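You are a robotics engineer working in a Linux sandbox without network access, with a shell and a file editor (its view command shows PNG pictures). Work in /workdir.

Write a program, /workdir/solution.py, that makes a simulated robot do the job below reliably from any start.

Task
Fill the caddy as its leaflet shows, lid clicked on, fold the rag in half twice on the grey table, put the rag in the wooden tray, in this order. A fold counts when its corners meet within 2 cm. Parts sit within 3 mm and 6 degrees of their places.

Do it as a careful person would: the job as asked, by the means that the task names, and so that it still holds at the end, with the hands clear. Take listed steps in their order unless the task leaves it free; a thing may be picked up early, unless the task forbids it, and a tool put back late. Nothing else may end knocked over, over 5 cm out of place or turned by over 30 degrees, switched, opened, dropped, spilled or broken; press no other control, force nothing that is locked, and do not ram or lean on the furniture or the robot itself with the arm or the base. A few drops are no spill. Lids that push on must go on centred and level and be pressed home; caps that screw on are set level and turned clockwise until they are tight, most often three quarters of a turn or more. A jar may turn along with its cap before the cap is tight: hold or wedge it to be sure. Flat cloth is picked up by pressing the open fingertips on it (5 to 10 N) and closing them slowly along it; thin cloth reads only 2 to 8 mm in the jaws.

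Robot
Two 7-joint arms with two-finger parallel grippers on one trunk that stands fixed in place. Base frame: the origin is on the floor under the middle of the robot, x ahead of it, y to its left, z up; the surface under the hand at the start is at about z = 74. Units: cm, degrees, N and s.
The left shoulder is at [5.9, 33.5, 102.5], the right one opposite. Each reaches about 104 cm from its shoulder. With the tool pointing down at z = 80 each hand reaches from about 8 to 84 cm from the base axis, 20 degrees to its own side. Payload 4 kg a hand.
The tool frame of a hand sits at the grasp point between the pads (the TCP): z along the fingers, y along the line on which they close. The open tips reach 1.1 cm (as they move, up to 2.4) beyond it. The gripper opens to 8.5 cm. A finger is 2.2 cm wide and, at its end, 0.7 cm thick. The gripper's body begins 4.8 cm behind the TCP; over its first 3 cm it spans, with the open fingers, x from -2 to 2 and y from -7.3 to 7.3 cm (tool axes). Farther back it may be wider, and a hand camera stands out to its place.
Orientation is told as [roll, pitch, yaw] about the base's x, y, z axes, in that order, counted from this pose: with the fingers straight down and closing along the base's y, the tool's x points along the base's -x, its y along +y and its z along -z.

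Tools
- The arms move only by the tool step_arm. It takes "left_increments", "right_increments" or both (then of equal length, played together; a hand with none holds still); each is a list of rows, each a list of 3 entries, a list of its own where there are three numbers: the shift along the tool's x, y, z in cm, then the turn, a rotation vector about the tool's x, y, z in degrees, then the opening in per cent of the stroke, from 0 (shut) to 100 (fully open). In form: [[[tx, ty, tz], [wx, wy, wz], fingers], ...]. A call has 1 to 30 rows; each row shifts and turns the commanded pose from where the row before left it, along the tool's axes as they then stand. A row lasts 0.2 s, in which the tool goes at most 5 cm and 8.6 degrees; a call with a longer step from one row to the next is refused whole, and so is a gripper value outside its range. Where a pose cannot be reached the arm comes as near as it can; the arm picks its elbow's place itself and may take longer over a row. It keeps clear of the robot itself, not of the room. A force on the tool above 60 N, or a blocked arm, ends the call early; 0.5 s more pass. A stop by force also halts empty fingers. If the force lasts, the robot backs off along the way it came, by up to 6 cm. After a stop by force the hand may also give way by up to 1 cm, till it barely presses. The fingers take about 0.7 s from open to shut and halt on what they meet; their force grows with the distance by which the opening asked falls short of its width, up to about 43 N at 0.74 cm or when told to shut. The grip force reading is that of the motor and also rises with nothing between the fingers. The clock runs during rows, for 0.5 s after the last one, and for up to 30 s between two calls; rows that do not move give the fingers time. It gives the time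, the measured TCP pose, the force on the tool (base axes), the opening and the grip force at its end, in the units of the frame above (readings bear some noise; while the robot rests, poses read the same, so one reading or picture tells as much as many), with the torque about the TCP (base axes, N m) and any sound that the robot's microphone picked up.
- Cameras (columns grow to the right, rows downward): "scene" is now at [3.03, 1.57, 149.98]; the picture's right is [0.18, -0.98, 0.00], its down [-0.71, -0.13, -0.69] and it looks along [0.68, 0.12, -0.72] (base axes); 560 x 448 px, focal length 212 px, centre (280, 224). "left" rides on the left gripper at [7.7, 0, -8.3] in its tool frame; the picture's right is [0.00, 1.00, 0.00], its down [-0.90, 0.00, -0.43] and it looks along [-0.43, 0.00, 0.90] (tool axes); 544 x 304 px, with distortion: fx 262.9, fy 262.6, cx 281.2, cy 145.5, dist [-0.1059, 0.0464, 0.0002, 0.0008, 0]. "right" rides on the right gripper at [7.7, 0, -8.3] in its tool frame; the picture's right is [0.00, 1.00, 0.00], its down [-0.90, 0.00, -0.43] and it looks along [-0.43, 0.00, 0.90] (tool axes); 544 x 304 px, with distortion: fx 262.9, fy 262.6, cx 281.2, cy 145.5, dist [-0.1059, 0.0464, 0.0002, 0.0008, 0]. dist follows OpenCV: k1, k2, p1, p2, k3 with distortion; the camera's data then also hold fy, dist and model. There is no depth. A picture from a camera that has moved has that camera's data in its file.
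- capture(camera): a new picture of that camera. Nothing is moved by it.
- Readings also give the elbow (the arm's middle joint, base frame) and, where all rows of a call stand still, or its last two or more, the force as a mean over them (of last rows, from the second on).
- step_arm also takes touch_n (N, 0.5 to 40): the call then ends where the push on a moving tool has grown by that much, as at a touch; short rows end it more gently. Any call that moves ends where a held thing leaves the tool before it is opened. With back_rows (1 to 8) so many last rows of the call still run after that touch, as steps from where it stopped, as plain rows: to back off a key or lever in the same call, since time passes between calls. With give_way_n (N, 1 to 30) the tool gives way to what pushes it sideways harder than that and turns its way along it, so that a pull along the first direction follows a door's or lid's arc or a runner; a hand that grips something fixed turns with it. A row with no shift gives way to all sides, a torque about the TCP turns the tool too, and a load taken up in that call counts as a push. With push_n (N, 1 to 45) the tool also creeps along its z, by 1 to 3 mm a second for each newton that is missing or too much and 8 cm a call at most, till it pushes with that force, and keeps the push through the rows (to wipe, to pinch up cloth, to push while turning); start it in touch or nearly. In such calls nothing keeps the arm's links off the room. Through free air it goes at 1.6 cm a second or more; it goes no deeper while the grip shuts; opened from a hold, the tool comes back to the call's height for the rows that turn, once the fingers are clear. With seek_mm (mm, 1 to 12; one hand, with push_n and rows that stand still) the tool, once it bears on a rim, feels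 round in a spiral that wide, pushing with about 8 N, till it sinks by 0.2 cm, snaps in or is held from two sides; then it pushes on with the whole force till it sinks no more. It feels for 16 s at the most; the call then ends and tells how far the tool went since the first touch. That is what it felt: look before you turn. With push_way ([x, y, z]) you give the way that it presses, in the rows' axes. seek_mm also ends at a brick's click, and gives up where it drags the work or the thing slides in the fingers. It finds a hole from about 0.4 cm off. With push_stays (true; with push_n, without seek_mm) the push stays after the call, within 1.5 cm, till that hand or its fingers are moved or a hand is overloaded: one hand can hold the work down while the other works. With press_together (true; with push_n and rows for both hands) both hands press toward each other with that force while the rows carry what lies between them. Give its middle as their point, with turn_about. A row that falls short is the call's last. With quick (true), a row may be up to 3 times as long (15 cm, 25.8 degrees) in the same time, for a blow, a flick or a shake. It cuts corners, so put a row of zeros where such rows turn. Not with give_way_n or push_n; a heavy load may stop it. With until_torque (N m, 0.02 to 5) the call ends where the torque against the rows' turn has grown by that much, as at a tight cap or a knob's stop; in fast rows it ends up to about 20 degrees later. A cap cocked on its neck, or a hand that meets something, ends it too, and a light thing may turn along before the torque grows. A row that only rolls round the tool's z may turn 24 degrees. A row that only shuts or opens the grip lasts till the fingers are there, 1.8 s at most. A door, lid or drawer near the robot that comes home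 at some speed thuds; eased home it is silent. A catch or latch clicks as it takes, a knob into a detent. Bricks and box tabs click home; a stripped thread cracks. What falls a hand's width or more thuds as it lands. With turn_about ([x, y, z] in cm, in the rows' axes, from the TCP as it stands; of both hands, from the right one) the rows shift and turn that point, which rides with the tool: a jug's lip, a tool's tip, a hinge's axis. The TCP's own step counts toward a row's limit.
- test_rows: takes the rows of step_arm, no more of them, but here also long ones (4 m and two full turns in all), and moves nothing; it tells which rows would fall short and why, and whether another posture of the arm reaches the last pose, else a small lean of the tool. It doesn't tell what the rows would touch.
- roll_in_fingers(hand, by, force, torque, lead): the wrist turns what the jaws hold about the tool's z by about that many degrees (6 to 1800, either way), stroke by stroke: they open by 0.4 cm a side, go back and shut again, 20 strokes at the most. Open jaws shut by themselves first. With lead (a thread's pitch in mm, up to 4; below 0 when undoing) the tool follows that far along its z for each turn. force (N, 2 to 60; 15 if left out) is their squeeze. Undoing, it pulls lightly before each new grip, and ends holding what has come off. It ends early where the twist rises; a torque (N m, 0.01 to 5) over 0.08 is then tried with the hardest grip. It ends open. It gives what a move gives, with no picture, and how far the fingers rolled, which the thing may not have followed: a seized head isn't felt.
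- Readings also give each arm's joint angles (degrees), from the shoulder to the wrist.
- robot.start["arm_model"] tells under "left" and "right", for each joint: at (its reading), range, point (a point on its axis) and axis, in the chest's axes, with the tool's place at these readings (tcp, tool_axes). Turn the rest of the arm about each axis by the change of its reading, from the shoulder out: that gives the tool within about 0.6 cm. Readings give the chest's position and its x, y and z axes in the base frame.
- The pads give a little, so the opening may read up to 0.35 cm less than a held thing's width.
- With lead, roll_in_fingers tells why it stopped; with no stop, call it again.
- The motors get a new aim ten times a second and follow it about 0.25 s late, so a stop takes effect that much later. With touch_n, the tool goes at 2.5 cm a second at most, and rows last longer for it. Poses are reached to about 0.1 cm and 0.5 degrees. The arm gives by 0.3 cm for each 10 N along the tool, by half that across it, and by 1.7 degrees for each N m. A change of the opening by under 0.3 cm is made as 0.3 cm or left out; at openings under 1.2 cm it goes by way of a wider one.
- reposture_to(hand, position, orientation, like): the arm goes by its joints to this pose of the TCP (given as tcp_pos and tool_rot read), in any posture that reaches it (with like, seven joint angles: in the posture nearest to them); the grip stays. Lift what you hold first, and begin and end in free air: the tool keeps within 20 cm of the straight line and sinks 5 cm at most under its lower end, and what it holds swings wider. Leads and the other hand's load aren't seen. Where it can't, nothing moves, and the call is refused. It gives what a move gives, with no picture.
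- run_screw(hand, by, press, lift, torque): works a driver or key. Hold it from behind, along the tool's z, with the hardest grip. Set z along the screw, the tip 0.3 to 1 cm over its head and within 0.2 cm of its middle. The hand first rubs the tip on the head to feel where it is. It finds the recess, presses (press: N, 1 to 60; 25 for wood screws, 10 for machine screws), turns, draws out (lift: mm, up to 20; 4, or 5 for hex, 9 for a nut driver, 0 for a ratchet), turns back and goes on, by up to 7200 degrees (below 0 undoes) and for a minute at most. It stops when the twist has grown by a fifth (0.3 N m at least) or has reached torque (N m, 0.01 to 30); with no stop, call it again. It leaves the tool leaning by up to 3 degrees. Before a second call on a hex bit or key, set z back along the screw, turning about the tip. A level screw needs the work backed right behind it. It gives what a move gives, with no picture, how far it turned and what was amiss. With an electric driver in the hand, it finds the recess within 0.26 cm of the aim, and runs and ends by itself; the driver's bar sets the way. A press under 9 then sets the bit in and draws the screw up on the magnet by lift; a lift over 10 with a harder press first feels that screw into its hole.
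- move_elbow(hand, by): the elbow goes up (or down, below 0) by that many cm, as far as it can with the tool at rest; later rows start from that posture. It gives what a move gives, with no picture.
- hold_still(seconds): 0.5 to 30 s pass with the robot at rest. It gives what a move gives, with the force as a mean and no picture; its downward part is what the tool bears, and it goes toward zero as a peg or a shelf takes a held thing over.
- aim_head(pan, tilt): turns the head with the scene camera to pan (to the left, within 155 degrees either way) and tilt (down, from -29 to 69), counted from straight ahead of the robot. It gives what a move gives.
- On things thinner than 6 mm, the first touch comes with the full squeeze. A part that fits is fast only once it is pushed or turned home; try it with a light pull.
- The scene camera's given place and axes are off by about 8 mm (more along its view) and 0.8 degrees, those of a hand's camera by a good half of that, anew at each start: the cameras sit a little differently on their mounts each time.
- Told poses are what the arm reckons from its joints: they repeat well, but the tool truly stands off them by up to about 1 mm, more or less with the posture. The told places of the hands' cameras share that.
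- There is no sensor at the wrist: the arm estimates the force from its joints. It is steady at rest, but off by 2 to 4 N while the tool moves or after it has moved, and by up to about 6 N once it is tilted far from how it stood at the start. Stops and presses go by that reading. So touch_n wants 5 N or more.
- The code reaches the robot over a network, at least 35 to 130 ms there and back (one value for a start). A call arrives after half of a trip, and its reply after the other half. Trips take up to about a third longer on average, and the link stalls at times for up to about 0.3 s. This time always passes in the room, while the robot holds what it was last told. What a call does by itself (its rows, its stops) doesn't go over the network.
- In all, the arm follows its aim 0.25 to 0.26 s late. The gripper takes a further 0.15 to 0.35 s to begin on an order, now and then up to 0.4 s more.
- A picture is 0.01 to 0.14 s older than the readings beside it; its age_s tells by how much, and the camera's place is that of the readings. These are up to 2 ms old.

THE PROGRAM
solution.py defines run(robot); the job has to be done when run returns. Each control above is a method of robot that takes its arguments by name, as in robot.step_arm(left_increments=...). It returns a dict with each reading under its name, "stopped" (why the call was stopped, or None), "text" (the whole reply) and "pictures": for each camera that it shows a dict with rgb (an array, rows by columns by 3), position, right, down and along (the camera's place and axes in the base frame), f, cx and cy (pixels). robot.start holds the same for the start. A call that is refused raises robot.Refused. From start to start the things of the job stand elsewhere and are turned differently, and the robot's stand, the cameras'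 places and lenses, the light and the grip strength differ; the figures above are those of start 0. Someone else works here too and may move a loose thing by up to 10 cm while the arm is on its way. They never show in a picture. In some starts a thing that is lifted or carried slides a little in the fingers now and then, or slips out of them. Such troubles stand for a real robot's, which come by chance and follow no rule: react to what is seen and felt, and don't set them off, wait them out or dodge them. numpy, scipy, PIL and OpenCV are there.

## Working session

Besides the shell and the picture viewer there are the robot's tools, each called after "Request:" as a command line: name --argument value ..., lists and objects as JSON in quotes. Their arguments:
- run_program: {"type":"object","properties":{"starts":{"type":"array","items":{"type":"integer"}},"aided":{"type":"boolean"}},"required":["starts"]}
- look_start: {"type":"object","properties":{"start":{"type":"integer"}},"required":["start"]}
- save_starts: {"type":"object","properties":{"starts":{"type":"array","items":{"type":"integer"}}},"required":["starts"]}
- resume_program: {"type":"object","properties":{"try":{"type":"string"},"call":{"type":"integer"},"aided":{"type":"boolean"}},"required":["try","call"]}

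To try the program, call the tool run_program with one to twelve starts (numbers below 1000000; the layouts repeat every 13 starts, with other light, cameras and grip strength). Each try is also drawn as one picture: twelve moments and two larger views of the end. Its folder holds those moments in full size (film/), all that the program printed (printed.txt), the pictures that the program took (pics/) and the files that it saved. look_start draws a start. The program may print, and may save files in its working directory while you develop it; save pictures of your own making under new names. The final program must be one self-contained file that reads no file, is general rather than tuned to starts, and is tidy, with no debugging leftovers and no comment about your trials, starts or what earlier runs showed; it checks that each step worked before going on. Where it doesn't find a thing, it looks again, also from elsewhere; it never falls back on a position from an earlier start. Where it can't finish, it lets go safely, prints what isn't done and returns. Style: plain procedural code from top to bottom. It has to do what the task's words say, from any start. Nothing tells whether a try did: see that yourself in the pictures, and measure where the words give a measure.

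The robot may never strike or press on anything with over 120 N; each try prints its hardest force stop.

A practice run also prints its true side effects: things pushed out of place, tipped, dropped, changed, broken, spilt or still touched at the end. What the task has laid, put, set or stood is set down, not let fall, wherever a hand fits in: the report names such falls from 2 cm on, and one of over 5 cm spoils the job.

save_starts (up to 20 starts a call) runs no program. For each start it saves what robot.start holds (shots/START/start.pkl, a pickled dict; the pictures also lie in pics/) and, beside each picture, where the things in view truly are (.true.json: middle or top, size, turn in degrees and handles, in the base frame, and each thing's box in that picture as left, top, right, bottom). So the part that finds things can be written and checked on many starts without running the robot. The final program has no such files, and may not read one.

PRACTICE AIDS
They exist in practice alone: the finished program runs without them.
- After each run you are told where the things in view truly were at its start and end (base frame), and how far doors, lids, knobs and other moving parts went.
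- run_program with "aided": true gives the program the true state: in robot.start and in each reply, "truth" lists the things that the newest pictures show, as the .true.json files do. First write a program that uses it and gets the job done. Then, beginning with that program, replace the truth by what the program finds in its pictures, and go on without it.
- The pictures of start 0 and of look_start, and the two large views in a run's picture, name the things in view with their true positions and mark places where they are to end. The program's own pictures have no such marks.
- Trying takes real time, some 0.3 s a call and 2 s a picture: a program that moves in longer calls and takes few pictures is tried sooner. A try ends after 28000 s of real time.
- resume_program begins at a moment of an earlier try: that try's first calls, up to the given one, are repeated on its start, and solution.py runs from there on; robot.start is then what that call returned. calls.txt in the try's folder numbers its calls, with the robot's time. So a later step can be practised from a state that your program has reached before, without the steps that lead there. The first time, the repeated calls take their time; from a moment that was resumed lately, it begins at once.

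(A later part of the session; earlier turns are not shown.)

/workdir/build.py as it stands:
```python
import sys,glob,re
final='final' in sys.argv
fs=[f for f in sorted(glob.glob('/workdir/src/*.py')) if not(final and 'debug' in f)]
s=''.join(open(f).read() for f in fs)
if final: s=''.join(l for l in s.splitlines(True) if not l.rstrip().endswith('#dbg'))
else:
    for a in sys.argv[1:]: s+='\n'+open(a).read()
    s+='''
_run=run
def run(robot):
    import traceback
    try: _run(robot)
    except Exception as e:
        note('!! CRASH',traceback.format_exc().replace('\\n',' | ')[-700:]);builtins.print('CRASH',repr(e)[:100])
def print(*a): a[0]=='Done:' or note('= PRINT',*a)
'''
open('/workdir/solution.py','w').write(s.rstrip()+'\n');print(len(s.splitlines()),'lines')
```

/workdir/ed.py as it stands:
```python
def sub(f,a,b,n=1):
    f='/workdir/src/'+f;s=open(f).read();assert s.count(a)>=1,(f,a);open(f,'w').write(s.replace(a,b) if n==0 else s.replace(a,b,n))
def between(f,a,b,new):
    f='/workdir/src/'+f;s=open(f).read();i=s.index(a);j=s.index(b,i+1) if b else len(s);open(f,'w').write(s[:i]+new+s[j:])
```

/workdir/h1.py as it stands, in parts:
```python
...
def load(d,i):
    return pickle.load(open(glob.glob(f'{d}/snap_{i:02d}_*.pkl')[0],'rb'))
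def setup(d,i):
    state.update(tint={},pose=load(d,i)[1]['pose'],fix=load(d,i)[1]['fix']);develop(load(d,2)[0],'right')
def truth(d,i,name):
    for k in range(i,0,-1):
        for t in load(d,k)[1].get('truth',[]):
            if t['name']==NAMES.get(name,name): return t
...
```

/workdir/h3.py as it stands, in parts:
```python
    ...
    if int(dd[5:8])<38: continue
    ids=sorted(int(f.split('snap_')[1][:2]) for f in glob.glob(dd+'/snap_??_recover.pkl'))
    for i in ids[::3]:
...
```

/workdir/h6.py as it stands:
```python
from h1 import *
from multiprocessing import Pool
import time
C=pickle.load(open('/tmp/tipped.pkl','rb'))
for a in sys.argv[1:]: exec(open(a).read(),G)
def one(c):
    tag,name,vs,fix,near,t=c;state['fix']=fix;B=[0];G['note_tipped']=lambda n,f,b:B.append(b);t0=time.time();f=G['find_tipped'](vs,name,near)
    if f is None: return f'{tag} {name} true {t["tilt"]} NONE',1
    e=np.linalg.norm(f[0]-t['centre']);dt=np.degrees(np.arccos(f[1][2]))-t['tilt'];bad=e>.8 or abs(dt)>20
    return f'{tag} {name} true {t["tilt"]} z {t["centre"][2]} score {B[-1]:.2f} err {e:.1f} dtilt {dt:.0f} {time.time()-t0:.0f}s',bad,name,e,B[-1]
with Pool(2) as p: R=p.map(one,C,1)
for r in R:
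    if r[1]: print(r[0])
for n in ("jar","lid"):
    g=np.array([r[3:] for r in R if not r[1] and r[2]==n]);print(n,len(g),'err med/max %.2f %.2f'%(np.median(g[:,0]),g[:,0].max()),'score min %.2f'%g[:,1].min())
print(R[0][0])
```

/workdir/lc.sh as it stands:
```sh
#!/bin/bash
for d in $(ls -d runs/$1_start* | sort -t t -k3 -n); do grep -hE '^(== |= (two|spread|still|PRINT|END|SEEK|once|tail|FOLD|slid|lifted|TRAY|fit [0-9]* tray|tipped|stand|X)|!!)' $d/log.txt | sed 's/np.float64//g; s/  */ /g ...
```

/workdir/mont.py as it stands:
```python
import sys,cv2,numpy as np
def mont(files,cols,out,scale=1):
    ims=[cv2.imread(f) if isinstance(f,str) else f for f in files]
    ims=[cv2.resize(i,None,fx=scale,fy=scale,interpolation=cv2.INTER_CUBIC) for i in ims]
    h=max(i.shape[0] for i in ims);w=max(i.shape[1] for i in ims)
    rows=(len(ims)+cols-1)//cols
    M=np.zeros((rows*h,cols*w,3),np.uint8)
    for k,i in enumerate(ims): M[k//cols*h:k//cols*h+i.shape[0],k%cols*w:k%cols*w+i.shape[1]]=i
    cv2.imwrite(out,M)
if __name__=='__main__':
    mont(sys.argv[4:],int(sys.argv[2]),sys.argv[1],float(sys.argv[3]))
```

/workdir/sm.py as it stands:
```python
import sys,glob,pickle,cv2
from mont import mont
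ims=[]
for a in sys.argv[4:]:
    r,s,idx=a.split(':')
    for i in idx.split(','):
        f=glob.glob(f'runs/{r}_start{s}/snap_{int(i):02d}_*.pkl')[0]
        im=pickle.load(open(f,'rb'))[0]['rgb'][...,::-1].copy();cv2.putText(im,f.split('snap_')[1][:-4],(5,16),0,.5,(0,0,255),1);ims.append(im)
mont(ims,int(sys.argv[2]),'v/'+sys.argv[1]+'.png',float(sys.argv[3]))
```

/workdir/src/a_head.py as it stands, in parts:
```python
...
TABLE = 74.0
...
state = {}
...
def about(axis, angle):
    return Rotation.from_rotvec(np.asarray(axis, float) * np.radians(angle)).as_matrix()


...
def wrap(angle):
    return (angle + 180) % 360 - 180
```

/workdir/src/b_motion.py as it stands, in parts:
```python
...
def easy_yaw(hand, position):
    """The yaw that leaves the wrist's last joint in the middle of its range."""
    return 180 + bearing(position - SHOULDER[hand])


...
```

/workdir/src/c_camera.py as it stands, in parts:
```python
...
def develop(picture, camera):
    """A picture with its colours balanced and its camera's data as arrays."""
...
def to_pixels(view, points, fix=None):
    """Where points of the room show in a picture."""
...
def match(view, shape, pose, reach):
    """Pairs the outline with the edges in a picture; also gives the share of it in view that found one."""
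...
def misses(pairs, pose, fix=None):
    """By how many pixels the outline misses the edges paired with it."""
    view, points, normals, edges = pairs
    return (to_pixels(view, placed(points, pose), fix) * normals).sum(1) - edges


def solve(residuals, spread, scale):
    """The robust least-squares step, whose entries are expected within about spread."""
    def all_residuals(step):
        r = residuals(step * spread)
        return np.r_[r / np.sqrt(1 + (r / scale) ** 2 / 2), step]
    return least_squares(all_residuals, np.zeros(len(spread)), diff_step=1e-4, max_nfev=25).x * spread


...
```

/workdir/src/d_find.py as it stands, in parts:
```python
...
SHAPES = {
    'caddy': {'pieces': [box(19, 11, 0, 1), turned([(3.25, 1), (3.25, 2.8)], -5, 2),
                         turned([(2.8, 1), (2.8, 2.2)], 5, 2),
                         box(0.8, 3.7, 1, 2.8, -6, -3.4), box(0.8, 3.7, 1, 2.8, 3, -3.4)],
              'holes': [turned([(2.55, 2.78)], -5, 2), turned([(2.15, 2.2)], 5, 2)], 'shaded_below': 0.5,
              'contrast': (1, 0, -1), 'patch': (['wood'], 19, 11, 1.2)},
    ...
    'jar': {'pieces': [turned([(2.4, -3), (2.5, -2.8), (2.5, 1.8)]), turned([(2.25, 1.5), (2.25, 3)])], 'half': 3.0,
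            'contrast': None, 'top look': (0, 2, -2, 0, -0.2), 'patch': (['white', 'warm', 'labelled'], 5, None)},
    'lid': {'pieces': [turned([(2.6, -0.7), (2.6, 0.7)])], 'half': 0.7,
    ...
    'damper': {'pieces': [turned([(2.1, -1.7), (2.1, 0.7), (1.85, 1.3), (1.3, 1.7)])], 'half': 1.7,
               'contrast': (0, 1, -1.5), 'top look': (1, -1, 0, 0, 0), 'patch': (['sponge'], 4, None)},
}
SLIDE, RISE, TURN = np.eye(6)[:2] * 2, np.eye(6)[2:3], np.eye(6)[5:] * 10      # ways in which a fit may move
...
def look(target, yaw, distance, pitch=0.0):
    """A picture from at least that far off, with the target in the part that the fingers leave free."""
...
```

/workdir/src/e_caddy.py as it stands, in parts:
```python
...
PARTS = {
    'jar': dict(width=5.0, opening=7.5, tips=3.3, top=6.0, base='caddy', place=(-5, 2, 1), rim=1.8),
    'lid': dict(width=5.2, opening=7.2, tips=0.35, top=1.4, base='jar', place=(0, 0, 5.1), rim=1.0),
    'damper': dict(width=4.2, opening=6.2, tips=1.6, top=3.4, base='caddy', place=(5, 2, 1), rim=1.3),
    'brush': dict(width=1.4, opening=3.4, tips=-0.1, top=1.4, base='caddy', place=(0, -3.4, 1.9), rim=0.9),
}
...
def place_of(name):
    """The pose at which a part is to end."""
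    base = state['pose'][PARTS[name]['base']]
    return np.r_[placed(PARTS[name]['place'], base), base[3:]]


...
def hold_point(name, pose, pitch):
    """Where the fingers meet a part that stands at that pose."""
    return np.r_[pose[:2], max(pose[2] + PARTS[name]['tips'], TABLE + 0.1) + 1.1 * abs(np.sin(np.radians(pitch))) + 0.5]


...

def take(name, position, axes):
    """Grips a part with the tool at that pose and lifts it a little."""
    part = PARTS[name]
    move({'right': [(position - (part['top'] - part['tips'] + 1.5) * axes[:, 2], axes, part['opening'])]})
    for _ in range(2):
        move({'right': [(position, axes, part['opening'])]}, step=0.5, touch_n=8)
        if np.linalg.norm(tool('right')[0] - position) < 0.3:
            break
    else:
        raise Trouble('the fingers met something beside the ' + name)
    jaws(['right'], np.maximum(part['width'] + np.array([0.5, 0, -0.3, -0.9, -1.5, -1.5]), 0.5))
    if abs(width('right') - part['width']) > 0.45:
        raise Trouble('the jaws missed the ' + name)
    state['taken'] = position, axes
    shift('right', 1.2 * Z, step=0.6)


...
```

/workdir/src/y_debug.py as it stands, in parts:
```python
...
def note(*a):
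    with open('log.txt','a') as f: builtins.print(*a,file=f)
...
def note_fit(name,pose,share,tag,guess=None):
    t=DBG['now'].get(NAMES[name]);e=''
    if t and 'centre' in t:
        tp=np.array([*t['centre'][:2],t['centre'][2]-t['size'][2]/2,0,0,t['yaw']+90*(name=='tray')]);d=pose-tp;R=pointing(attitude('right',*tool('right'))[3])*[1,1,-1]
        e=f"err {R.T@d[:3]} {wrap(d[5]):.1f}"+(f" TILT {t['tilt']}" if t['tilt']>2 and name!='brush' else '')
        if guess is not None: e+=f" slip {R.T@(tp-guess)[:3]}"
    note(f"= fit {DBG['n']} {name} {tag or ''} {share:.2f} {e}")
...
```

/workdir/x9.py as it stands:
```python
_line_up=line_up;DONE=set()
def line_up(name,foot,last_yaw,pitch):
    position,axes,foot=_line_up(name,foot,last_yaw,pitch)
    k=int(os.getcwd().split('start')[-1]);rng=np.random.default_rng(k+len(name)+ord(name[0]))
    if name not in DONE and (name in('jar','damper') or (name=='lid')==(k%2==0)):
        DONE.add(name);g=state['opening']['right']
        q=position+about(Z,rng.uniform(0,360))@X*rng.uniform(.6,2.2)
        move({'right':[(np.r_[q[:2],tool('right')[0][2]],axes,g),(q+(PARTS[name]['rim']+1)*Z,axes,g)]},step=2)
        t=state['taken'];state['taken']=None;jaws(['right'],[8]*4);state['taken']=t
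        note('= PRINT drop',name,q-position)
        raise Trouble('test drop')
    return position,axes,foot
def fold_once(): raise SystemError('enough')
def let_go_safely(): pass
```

```bash
cd /workdir && ./lc.sh 055 150 | grep -E '==|PRINT|END|!!|SEEK|tipped|stand' | grep -vE 'enough|test drop'; grep -h 'jar search' runs/055*/log.txt | cut -c1-70 | grep 'fit [678] '; grep -H 'check brush' runs/055_start{61,217,66}/log.txt
```

```text
== start 61
= PRINT drop jar [0.5 -2.07 0. ]
= tipped 14 jar 1.33 err [-0.04 -0.11 -0.2 ] tilt 2 at 173 true 0 -72.0 [76.6, 82.6]
= stand jar [1.75 172.68 0. 255.76 -1.77] [57.5 -18.93 77. ]
= PRINT drop damper [1.23 1.09 0. ]
= tipped 33 damper 1.05 err [0.22 -0.13 0.02] tilt 4 at 45 true 0 -79.0 [76.0, 79.4]
= stand damper [1.28 225.05 0. 137.18 4.04] [59.5 -16.93 75.7 ]
= PRINT drop brush [1.05 0.52 0. ]
= END jar [0.02 0.14 -0. ] 2.0 lid [-4.98 2.14 1. ] damper [0.05 -0.06 -0. ] brush [0.09 0.11 -0. ] 0.0
!! CRASH Traceback (most recent call last): | File "solution.py", line 1531, in run | step() | ~~~~^^ | File "solution.py", line 1557, in fold_once | 
== start 66
= PRINT drop jar [-1.33 -0.56 0. ]
= tipped 14 jar 1.43 err [-0.01 -0.01 -0. ] tilt 61 at 29 true 60 113.0 [74.5, 82.7]
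= stand jar [1.71 209.36 0. 112.6 60.66] [66.75 -30.73 77. ]
= PRINT Trying again: the fingers met something beside the jar
!! t=256.8 {'push_n': 10 'seek_mm': 5 'push_way': [0.13917310096006544 0.0 0.9902680687415703]} | r [46.79 -39.02 80.5] [-0.1 -8.5 178.2] F[-2.4 0.2 2
= SEEK jar [0.26 0.29 0.08] stopped in row 5 (right hand): it sank and bears again, or is held from two sides; the commanded pose is now the measured 
= PRINT drop lid [-1.1 0.1 0. ]
= tipped 38 lid 1.45 err [-0.12 -0.15 0.33] tilt 170 at 45 true 180 -30.0 [74.0, 75.4]
= stand lid [-1.79 224.72 0. 112.6 64. ] [66.75 -30.73 74.7 ]
= PRINT Trying again: the jaws missed the lid
= tipped 42 lid 1.45 err [-0.03 -0.06 0.12] tilt 177 at 31 true 180 -30.0 [74.0, 75.4]
= stand lid [-2.25 211.22 0. 112.6 64. ] [66.75 -30.73 74.7 ]
!! t=370.1 | r [37.23 -38.13 77.62] [0.2 0.0 -149.1] F[0.6 -2.2 2.9] w4.28 J[-8 31 1 131 -2 18 42] stopped in row 4 (right hand): the held thing left 
= PRINT Trying again: the jaws missed the lid
= tipped 46 lid 1.44 err [-0.02 -0.12 0.16] tilt 180 at 45 true 180 -30.0 [74.0, 75.4]
= stand lid [-2.61 224.75 0. 112.6 64. ] [66.75 -30.73 74.7 ]
= PRINT Trying again: the jaws missed the lid
= tipped 50 lid 1.45 err [-0.05 -0.09 0.16] tilt 180 at -170 true 180 -30.0 [74.0, 75.4]
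= stand lid [-2.78 22.44 -8. 112.6 64. ] [66.75 -30.73 74.7 ]
= tipped 53 lid 1.51 err [0.06 0.07 0.36] tilt 170 at -164 true 180 95.0 [74.0, 75.4]
= stand lid [-3.71 40.99 -16. 112.6 64. ] [66.75 -30.73 74.7 ]
= tipped 56 lid 1.59 err [-0.04 0.05 0.03] tilt 91 at -67 true 90 -156.0 [72.9, 80.3]
= stand lid [0.03 113.42 -16. 112.6 64. ] [66.75 -30.73 74.7 ]
= PRINT drop damper [1. 1.82 0. ]
= tipped 68 damper 1.10 err [0.22 0.56 1.37] tilt 88 at -120 true 0 -42.0 [76.0, 79.4]
= stand damper [0.49 59.6 -8. 115.24 64. ] [68.75 -38.73 75.7 ]
= tipped 71 damper 1.45 err [-0.02 0.02 -0.08] tilt 87 at 115 true 90 25.0 [73.6, 78.6]
= stand damper [0.77 295.09 -16. 115.24 64. ] [68.75 -38.73 75.7 ]
= END jar [0.09 0.01 -0. ] 1.0 lid [-4.91 2.01 1. ] damper [0.02 -0.03 -0. ] brush [-0.1 0.05 -0. ] 0.0
!! CRASH Traceback (most recent call last): | File "solution.py", line 1531, in run | step() | ~~~~^^ | File "solution.py", line 1557, in fold_once | 
== start 99
= PRINT drop jar [1.62 -0.48 0. ]
= tipped 14 jar 1.03 err [-0.82 -0.08 -0.91] tilt 159 at -121 true 60 74.0 [74.4, 82.8]
= stand jar [-1.58 58.63 -8. 119.57 64. ] [73.15 -34. 77. ]
= PRINT Trying again: the jaws missed the jar
= tipped 18 jar 1.28 err [0.01 0.12 0.06] tilt 21 at -171 true 20 91.0 [74.9, 82.5]
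= stand jar [1.76 188.76 0. 309.57 -21.08] [73.15 -34. 77. ]
= PRINT drop damper [0.81 -0.53 0. ]
= tipped 37 damper 1.24 err [0.02 0.24 -0.58] tilt 84 at 95 true 29 -14.0 [74.7, 80.2]
= stand damper [-0.52 274.88 -24. 90.5 60.2 ] [57.15 -24. 75.7 ]
= PRINT Trying again: the jaws missed the damper
= tipped 41 damper 1.23 err [0.1 -0.16 0.08] tilt 115 at -174 true 29 -15.0 [74.6, 80.2]
= stand damper [-0.92 185.88 0. 250.5 -24. ] [57.15 -24. 75.7 ]
= PRINT Trying again: the jaws missed the damper
= tipped 45 damper 1.23 err [0.14 0.21 -0.58] tilt 85 at 83 true 30 -8.0 [74.5, 80.4]
= stand damper [-0.77 263.49 -24. 90.5 60.75] [57.15 -24. 75.7 ]
= PRINT Trying again: the jaws missed the damper
= tipped 49 damper 1.28 err [-0.12 -0.04 -0.29] tilt 10 at -118 true 31 -9.0 [74.5, 80.4]
= stand damper [0.17 241.51 0. 130.5 -10.48] [57.15 -24. 75.7 ]
= PRINT Trying again: the jaws missed the damper
= tipped 53 damper 1.26 err [0.09 0.22 -0.73] tilt 85 at 96 true 28 -9.0 [74.5, 80.3]
= stand damper [-0.6 276.47 -24. 100.5 61.4 ] [57.15 -24. 75.7 ]
= tipped 56 damper 1.47 err [0.03 0.1 -0.05] tilt 89 at 77 true 90 168.0 [73.6, 78.5]
= stand damper [1. 257.08 -24. 100.5 64. ] [57.15 -24. 75.7 ]
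= PRINT drop brush [-0.74 1.08 0. ]
= END jar [-0.03 -0.09 -0. ] 1.0 lid [-5.03 1.91 1. ] damper [-0.03 -0.01 -0. ] brush [0.06 0.1 -0. ] 0.0
!! CRASH Traceback (most recent call last): | File "solution.py", line 1531, in run | step() | ~~~~^^ | File "solution.py", line 1557, in fold_once | 
== start 107
= PRINT drop jar [1.55 -0.85 0. ]
= tipped 14 jar 1.41 err [-0.13 0.01 -0.25] tilt 1 at -176 true 0 -64.0 [76.6, 82.6]
= stand jar [1.78 183.6 0. 120.47 -0.89] [70.32 -32.97 77. ]
!! t=184.8 | r [64.3 -32.24 83.65] [0.2 0.4 -174.3] F[-0.7 1.1 0.7] w3.48 J[0 48 -1 73 1 59 4] stopped in row 5 (right hand): the held thing left the 
= PRINT Trying again: stopped in row 5 (right hand): the held thing left the tool; the commanded pose is now the measured one
!! t=237.1 | r [60.85 -31.59 83.68] [0.1 -0.2 -174.8] F[-2.2 -0.4 0.3] w3.57 J[-1 44 -5 81 4 55 1] stopped in row 6 (right hand): the held thing left 
= PRINT Trying again: stopped in row 6 (right hand): the held thing left the tool; the commanded pose is now the measured one
!! t=364.4 | r [48.51 -34.75 81.48] [0.0 14.2 149.9] F[-2.5 0.5 4.5] w3.07 J[11 30 11 122 8 17 -39] stopped in row 7 (right hand): the held thing left
= PRINT Trying again: stopped in row 7 (right hand): the held thing left the tool; the commanded pose is now the measured one
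= tipped damper None {'name': 'sponge damper', 'centre': [49.1, -35.0, 77.7], 'size': [4.2, 4.2, 3.4], 'yaw': 162.0, 'tilt': 0, 'foot_top_z': [76.0, 7
= tipped damper None {'name': 'sponge damper', 'centre': [49.1, -35.0, 77.7], 'size': [4.2, 4.2, 3.4], 'yaw': 162.0, 'tilt': 0, 'foot_top_z': [76.0, 7
= PRINT Trying again: the damper cannot be found
= tipped 56 damper 1.01 err [0.05 -0.23 -0.14] tilt 14 at -56 true 0 162.0 [76.0, 79.4]
= stand damper [0.56 123.94 0. 120.47 13.56] [70.32 -32.97 75.7 ]
= PRINT drop brush [-0.3 -1.67 0. ]
= END jar [-0.04 0.01 -0. ] 0.0 lid [-5.04 2.01 1. ] damper [-0.07 -0.02 -0. ] brush [0.06 0. -0. ] 0.0
!! CRASH Traceback (most recent call last): | File "solution.py", line 1531, in run | step() | ~~~~^^ | File "solution.py", line 1557, in fold_once | 
== start 215
= PRINT drop jar [0.06 1.56 0. ]
= tipped 14 jar 1.26 err [0. -0.03 -0.27] tilt 1 at -107 true 0 -98.0 [76.6, 82.6]
= stand jar [1.63 252.9 0. 233.31 -1.04] [54.05 -39.15 77. ]
= PRINT drop damper [-1.11 -1.73 0. ]
= tipped 33 damper 1.01 err [0.1 -0.25 -0.12] tilt 13 at -95 true 0 68.0 [76.0, 79.4]
= stand damper [0.81 84.86 0. 253.31 12.8 ] [54.05 -39.15 75.7 ]
= PRINT drop brush [1.76 -0.47 0. ]
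= END jar [-0.03 0.02 -0. ] 1.0 lid [-5.03 2.02 1. ] damper [-0.03 0.01 -0. ] brush [0.16 0.09 -0. ] 0.0
!! CRASH Traceback (most recent call last): | File "solution.py", line 1531, in run | step() | ~~~~^^ | File "solution.py", line 1557, in fold_once | 
== start 217
!! t=76.3 | r [48.95 -37.62 83.72] [1.2 -7.6 -77.1] F[-0.2 0.1 0.7] w3.91 J[-5 31 -6 110 17 38 90] stopped in row 30 (right hand): the held thing left
= PRINT Trying again: stopped in row 30 (right hand): the held thing left the tool; the commanded pose is now the measured one
= tipped jar None {'name': 'paste jar', 'centre': [54.0, -41.8, 76.5], 'size': [5.0, 5.0, 6.0], 'yaw': 12.0, 'tilt': 90, 'foot_top_z': [73.1, 79.9]}
= tipped 18 jar 1.34 err [-0.04 0.03 0. ] tilt 90 at -78 true 90 12.0 [73.1, 79.9]
= stand jar [0.91 101.74 -24. 113.15 64. ] [58.33 -21.25 77. ]
= PRINT drop jar [1.38 0.43 0. ]
= tipped jar None {'name': 'paste jar', 'centre': [59.6, -10.6, 76.6], 'size': [5.0, 5.0, 6.0], 'yaw': -124.0, 'tilt': 91, 'foot_top_z': [73.7, 79.4]}
= tipped 34 jar 1.45 err [-0.05 0.04 -0.06] tilt 92 at -20 true 91 -124.0 [73.7, 79.4]
= stand jar [-0.06 160.25 8. 113.15 64. ] [58.33 -21.25 77. ]
= PRINT Trying again: the jaws missed the jar
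= PRINT Trying again: the caddy is not where it was seen
!! t=445.5 | r [52.8 -16.44 87.54] [-0.1 -0.2 -102.2] F[0.8 -0.2 0.3] w3.89 J[8 37 -18 90 13 55 47] stopped in row 23 (right hand): the held thing lef
= PRINT On the way back: stopped in row 23 (right hand): the held thing left the tool; the commanded pose is now the measured one
= PRINT drop damper [-0.35 1.9 0. ]
= tipped 71 damper 1.11 err [0.41 -0.44 1.09] tilt 91 at 106 true 0 -45.0 [76.0, 79.4]
= stand damper [0.34 286.35 -8. 114.67 64. ] [60.33 -19.25 75.7 ]
= tipped 74 damper 1.50 err [-0.05 0.1 -0.03] tilt 89 at 116 true 90 -154.0 [73.2, 79.0]
= stand damper [0.91 296.2 -24. 114.67 64. ] [60.33 -19.25 75.7 ]
= PRINT drop brush [0.67 -1.58 0. ]
= PRINT Trying again: the fingers met something beside the brush
= PRINT Trying again: the fingers met something beside the brush
= PRINT Trying again: the fingers met something beside the brush
= PRINT Trying again: the fingers met something beside the brush
= PRINT Trying again: the fingers met something beside the brush
= PRINT Trying again: the fingers met something beside the brush
= PRINT Trying again: the fingers met something beside the brush
= PRINT Trying again: the fingers met something beside the brush
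!! GAVE UP the brush is not in its place
= PRINT Stopped: the brush is not in its place. Not done: filling the caddy, the first fold, the second fold, putting the rag in the tray
= fit 6 jar search 0.39 err [-0.08  0.02  0.  ] -69.0
= fit 6 jar search 0.37 err [0.05 0.05 0.  ] 102.0
= fit 6 jar search 0.39 err [0.2 0.3 0. ] 108.0
= fit 6 jar search 0.40 err [0.32 0.15 0.  ] 108.0
= fit 6 jar search 0.66 err [ 0.11 -0.03  0.  ] -3.0
= fit 6 jar search 0.40 err [0.1  0.25 0.  ] -106.0
runs/055_start61/log.txt:= check brush [ 0.08 -0.03  0.  ] 0.1
runs/055_start66/log.txt:= check brush [ 0.03 -0.06  0.  ] -0.3
```

```bash
cd /workdir && python3 - <<'E'
import glob,re,numpy as np
n=0
for f in sorted(glob.glob('/workdir/runs/0[345]*/log.txt')):
    L=open(f).read().split('\n');name=None;o=[]
    if int(f.split('runs/')[1][:3])<34: continue
    for l in L:
        m=re.match(r'= plan (\w+)',l)
        if m: name=m[1]
        if l.startswith('= END'): break
        if l.startswith('= PRINT Trying') and ('left the tool' in l or 'slipped' in l): o.append(name)
    n+=name is not None
    if o: print(f.split('/')[3],o,end='; ')
print(n)
E
grep -n -B14 'caddy is not where' runs/055_start217/log.txt | grep -vE '^[0-9]+-  t=' | cut -c1-140
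```

```text
035_start55 ['jar', 'jar', 'jar', 'jar']; 038_start63 ['jar', 'lid']; 043_start90 ['jar', 'jar']; 043_start92 ['lid']; 043_start93 ['damper']; 049_start209 ['jar', 'jar']; 049_start217 ['jar', 'damper']; 051_start220 ['jar']; 051_start223 ['jar', 'jar']; 055_start107 ['jar', 'jar', 'damper']; 055_start217 ['jar']; 59
195-= fit 48 jar held 0.97 err [-0.02  0.06  0.06] -0.7 slip [-0.06  0.    0.1 ]
196-= fit 48 caddy  0.34 err [ 1.74 -0.28  0.  ] -179.6
198-  picture 49 line_up
199-= fit 49 jar held 0.97 err [-0.03  0.04  0.09] -0.6 slip [ 0.09 -0.11 -0.09]
200-= fit 49 caddy  0.37 err [ 3.92 -0.71  0.  ] -179.7
202-  picture 50 line_up
203-= fit 50 jar held 0.97 err [0.04 0.07 0.07] -0.7 slip [-0.08  0.02 -0.09]
204-= fit 50 caddy  0.35 err [ 6.2  -1.07  0.  ] -179.8
206-  picture 51 line_up
207-= fit 51 jar held 0.97 err [-0.03  0.04  0.1 ] -0.8 slip [ 0.02 -0.09 -0.11]
208-= fit 51 caddy  0.29 err [ 8.55 -1.53  0.  ] -179.8
209:= PRINT Trying again: the caddy is not where it was seen
```

```bash
cd /workdir && grep -nE '= fit [0-9]+ caddy|picture [0-9]+ find_caddy' runs/055_start217/log.txt | head -16 | cut -c1-100; python3 sm.py a 3 1 055:217:27,35,36,37,38,39
```

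```text
7:= fit 3 caddy search 0.64 err [ 1.4  -0.09  0.  ] 0.7
15:= fit 6 caddy calib 0.00 err [-0.06 -0.01  0.  ] -179.7
44:  picture 10 find_caddy_again
45:= fit 10 caddy  0.54 err [-0.03 -0.08  0.  ] -179.6
101:= fit 25 caddy  0.56 err [ 0.15 -0.07  0.  ] -179.7
110:  picture 26 find_caddy_again
111:= fit 26 caddy  0.53 err [-0.02 -0.1   0.  ] -179.6
168:  picture 41 find_caddy_again
169:= fit 41 caddy  0.53 err [-0.   -0.09  0.  ] -179.7
196:= fit 48 caddy  0.34 err [ 1.74 -0.28  0.  ] -179.6
200:= fit 49 caddy  0.37 err [ 3.92 -0.71  0.  ] -179.7
204:= fit 50 caddy  0.35 err [ 6.2  -1.07  0.  ] -179.8
208:= fit 51 caddy  0.29 err [ 8.55 -1.53  0.  ] -179.8
216:  picture 52 find_caddy_again
217:= fit 52 caddy  0.26 err [2.21 6.42 0.  ] -179.7
218:= fit 52 caddy search 0.98 err [-0.04 -0.08  0.  ] 0.4
```

View /workdir/v/a.png

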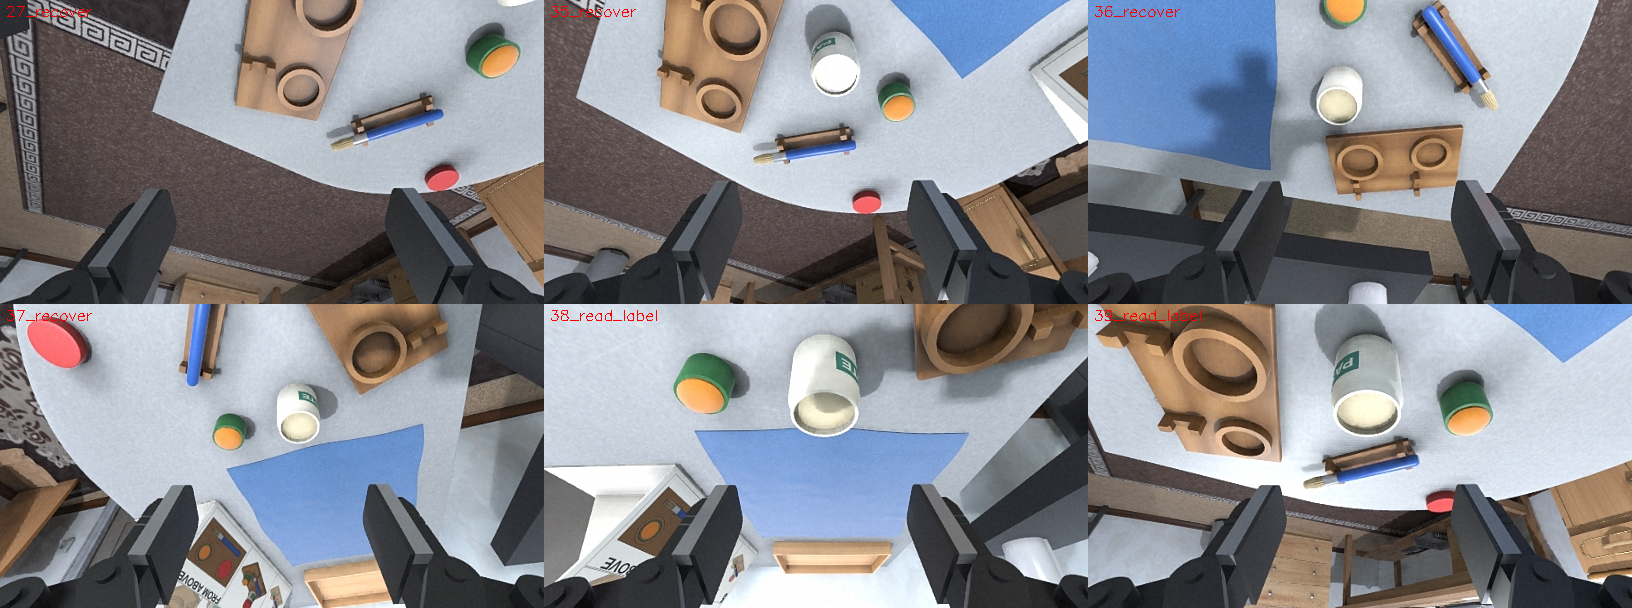

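```bash
cd /workdir && grep -h '= calib' runs/0[345]*/log.txt | python3 -c "
import sys,re,numpy as np
S=[np.array(re.findall(r'\[(.*?)\]',l)[1].split(),float) for l in sys.stdin];m=np.array([(s[:3].min(),s[:3].mean()) for s in S]);print(len(m),m[np.argsort(m[:,1])[:12]].round(2).tolist())"
python3 - <<'E'
from ed import *
between('d_find.py','def calibrate',None,'''def fit_mount(views, pose):
    """Fits the caddy's pose and the right camera's mounting error together; gives them after the share that fits."""
    ways, fix = np.vstack([SLIDE, TURN]), np.zeros(6)
    for reach in (30, 20, 12, 6, 3, 2):
        state['fix']['right'] = fix
        pairs, shares = zip(*[match(view, SHAPES['caddy'], pose, reach) for view in views])
        step = solve(lambda s: np.concatenate([misses(p, pose + s[6:] @ ways, fix + s[:6]) for p in pairs]),
                     np.r_[[0.5] * 6, 1, 1, 1], reach / 2)
        pose, fix = pose + step[6:] @ ways, fix + step[:6]
    note('= calib', fix, np.array(shares))  #dbg
    return np.mean(shares[:3]), pose, fix


def calibrate(far_views):
    """Looks at the caddy from three sides, which tells its way round and the right camera's mounting error."""
    rough = state['pose']['caddy']
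    views = [look(rough[:3] + Z, easy_yaw('right', rough[:3]) + twist, distance, 15.5)
             for twist, distance in ((90, 25), (0, 21), (-90, 25))]
    share, pose, fix = max((fit_mount(views + far_views, rough + [0, 0, 0, 0, 0, turn]) for turn in (0, 180)),
                           key=lambda found: found[0])
    note_fit('caddy', pose, share, 'calib')  #dbg
    worked = share > 0.65
    state['pose']['caddy'], state['fix']['right'] = pose, fix * worked
    return worked


''')
E
python3 build.py; cat > h8.py <<'E'
from h1 import *
from multiprocessing import Pool
def one(d):
    if not glob.glob(d+'/snap_06_calib*'): return
    setup(d,4);t=truth(d,6,'caddy');rough=state['pose']['caddy'].copy();vs=[develop(load(d,i)[0],'right') for i in (4,5,6,2,3)]
    o=[fit_mount(vs,rough+[0,0,0,0,0,k]) for k in(0,180)];o.sort(key=lambda f:abs(wrap(f[1][5]-t['yaw'])))
    return d[5:],round(o[0][0],2),round(o[1][0],2),round(np.linalg.norm(o[0][1][:2]-t['centre'][:2]),2)
ds=sorted(d for d in glob.glob('runs/0[345]*_start*') if int(d[5:8])>=36)
with Pool(2) as p: R=[r for r in p.map(one,ds) if r]
print(len(R));print(sorted(R,key=lambda r:r[1])[:6]);print(sorted(R,key=lambda r:-r[2])[:4]);print(sorted(R,key=lambda r:-r[3])[:4])
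E
time python3 h8.py
```

```text
113 [[0.52, 0.56], [0.67, 0.75], [0.74, 0.83], [0.77, 0.88], [0.83, 0.89], [0.84, 0.89], [0.79, 0.89], [0.81, 0.9], [0.89, 0.91], [0.87, 0.91], [0.89, 0.93], [0.92, 0.94]]
1557 lines
87
[('037_start55', np.float64(0.95), np.float64(0.55), np.float64(0.07)), ('039_start67', np.float64(0.95), np.float64(0.53), np.float64(0.04)), ('043_start96', np.float64(0.95), np.float64(0.6), np.float64(0.08)), ('050_start216', np.float64(0.95), np.float64(0.54), np.float64(0.11)), ('036_start55', np.float64(0.96), np.float64(0.55), np.float64(0.06)), ('049_start212', np.float64(0.96), np.float64(0.55), np.float64(0.06))]
[('039_start70', np.float64(0.97), np.float64(0.6), np.float64(0.04)), ('043_start96', np.float64(0.95), np.float64(0.6), np.float64(0.08)), ('042_start83', np.float64(0.99), np.float64(0.59), np.float64(0.07)), ('049_start213', np.float64(0.99), np.float64(0.59), np.float64(0.04))]
[('051_start219', np.float64(0.99), np.float64(0.56), np.float64(0.27)), ('037_start56', np.float64(0.98), np.float64(0.56), np.float64(0.18)), ('037_start53', np.float64(0.98), np.float64(0.56), np.float64(0.17)), ('042_start77', np.float64(0.98), np.float64(0.54), np.float64(0.16))]
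real	0m42.685s
user	1m19.524s
sys	0m0.604s
```

```bash
cd /workdir && python3 h5.py | cut -c1-60 && sed -i 's/^C=pickle.load.*/C=[c for c in pickle.load(open("\/tmp\/tipped.pkl","rb")) if c[1] in os.environ.get("N","jar lid damper")]/; s/^for n in ("jar","lid"):/for n in {r[2] for r in R if not r[1]}:/' h6.py && cat > h9.py <<'E'
from h1 import *
C=pickle.load(open('/tmp/tipped.pkl','rb'));dd='runs/055_start107'
for i in (48,):
    pass
ids=sorted(int(f.split('snap_')[1][:2]) for f in glob.glob(dd+'/snap_??_recover.pkl'));print(ids)
ims=[]
for tag,name,vs,fix,near,t in C:
    if name!='damper': continue
    state['fix']=fix
    for v in vs:
        c=to_pixels(v,np.array(t['centre'])).astype(int);im=np.pad(v['rgb'][...,::-1].clip(0,255).astype(np.uint8),((40,40),(40,40),(0,0)))[c[1]:c[1]+80,c[0]:c[0]+80]
        im=cv2.resize(im,(160,160));cv2.putText(im,str(t['tilt']),(3,14),0,.5,(0,0,255));ims.append(im)
mont(ims,9,'v/a.png',1)
E
python3 h9.py; echo "BODIES['damper']['contrast']=None" > vC.py; N=damper python3 h6.py; echo; N=damper python3 h6.py vC.py
```

```text
60 [('jar', 48), ('jar', 15), ('jar', 90), ('jar', 0), ('jar
[12, 13, 14, 15, 16, 17, 22, 23, 24, 29, 30, 31, 45, 46, 47, 50, 51, 52, 54, 55, 56, 57, 58, 59]
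055_start215:33 damper true 0 NONE
055_start217:71 damper true 0 z 77.7 score 1.11 err 1.0 dtilt 87 7s
055_start99:45 damper true 30 z 77.4 score 1.26 err 0.7 dtilt 54 6s
055_start99:49 damper true 31 z 77.5 score 1.25 err 0.9 dtilt 52 7s
damper 8 err med/max 0.20 0.67 score min 1.01
034_start66:44 damper true 0 z 75.7 score 1.05 err 0.7 dtilt 14 7s

055_start99:45 damper true 30 z 77.4 score 1.44 err 0.3 dtilt -27 5s
damper 11 err med/max 0.15 0.27 score min 1.38
034_start66:44 damper true 0 z 75.7 score 1.38 err 0.1 dtilt 3 7s
```

View /workdir/v/a.png

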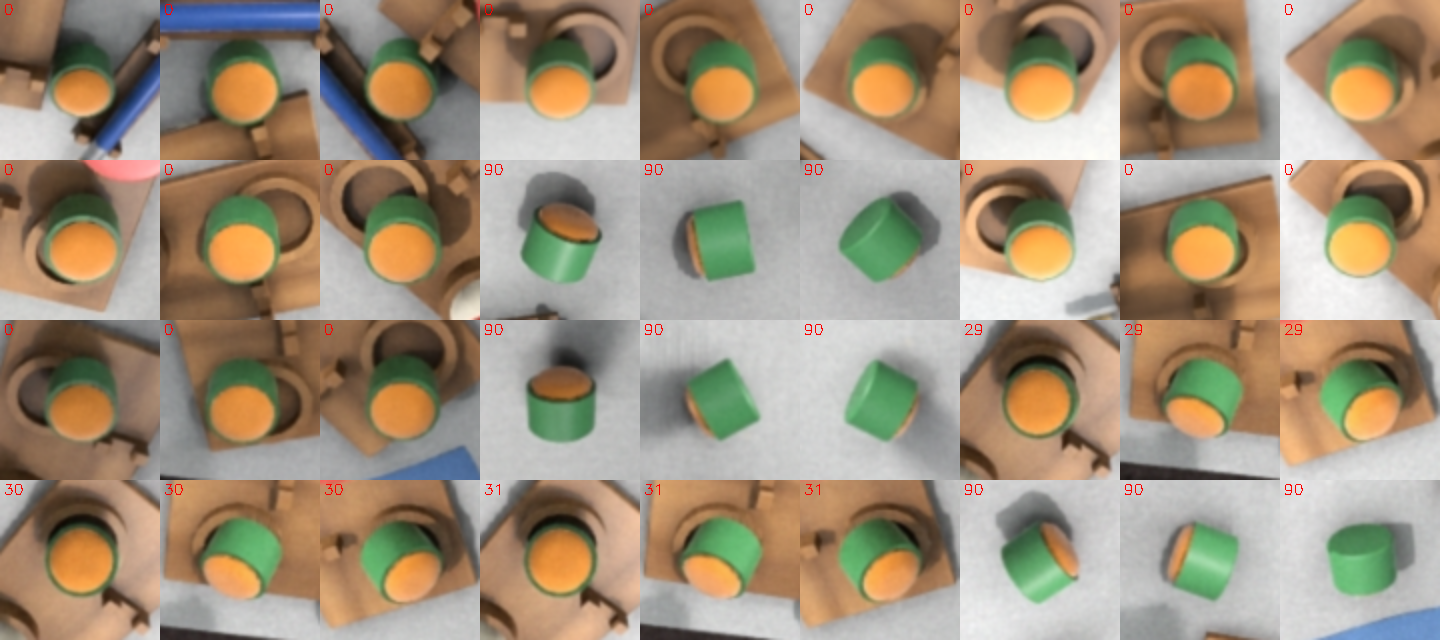

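```bash
cd /workdir && python3 - <<'E'
from ed import *
sub('d_find.py',"'contrast': (0, 1, -1.5), 'top look'","'contrast': None, 'top look'")
sub('e_caddy.py','''    """Where the fingers meet a part that stands at that pose."""
    return np.r_[pose[:2], max(pose[2] + PARTS[name]['tips'], TABLE + 0.1) + 1.1 * abs(np.sin(np.radians(pitch))) + 0.5]
''','''    """Where the fingers meet a part at that pose: at its middle, but between the cradles if the brush lies in them."""
    point, turn = pose[:3], about(Z, state['pose']['caddy'][5])
    along, across, _ = (point - place_of(name)[:3]) @ turn
    if name == 'brush' and abs(along) < 6 and abs(across) < 1:
        point = point + turn @ X * (np.clip(along, -4, 0.5) - along)
    height = max(point[2] + PARTS[name]['tips'], TABLE + 0.1)
    return np.r_[point[:2], height + 1.1 * abs(np.sin(np.radians(pitch))) + 0.5]
''')
sub('e_caddy.py','''def take(name, position, axes):
    """Grips a part with the tool at that pose and lifts it a little."""''','''def take(name, position, axes, slack=0.45):
    """Grips a part with the tool at that pose and, if the jaws read its width within slack, lifts it a little."""''')
sub('e_caddy.py',"part['width']) > 0.45:","part['width']) > slack:")
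sub('e_caddy.py',"""    take(name, position, axes)
    grip = state""","""    take(name, position, axes, slack=0.8)
    grip = state""")
E
python3 build.py x9.py && python3 mock2.py 0 2>&1 | tail -2 | cut -c1-200
```

```text
1577 lines
= PRINT Stopped: enough. Not done: the first fold, the second fold, putting the rag in the tray
mock ok 0 307.6 ['jar', 'lid', 'damper', 'brush']
```

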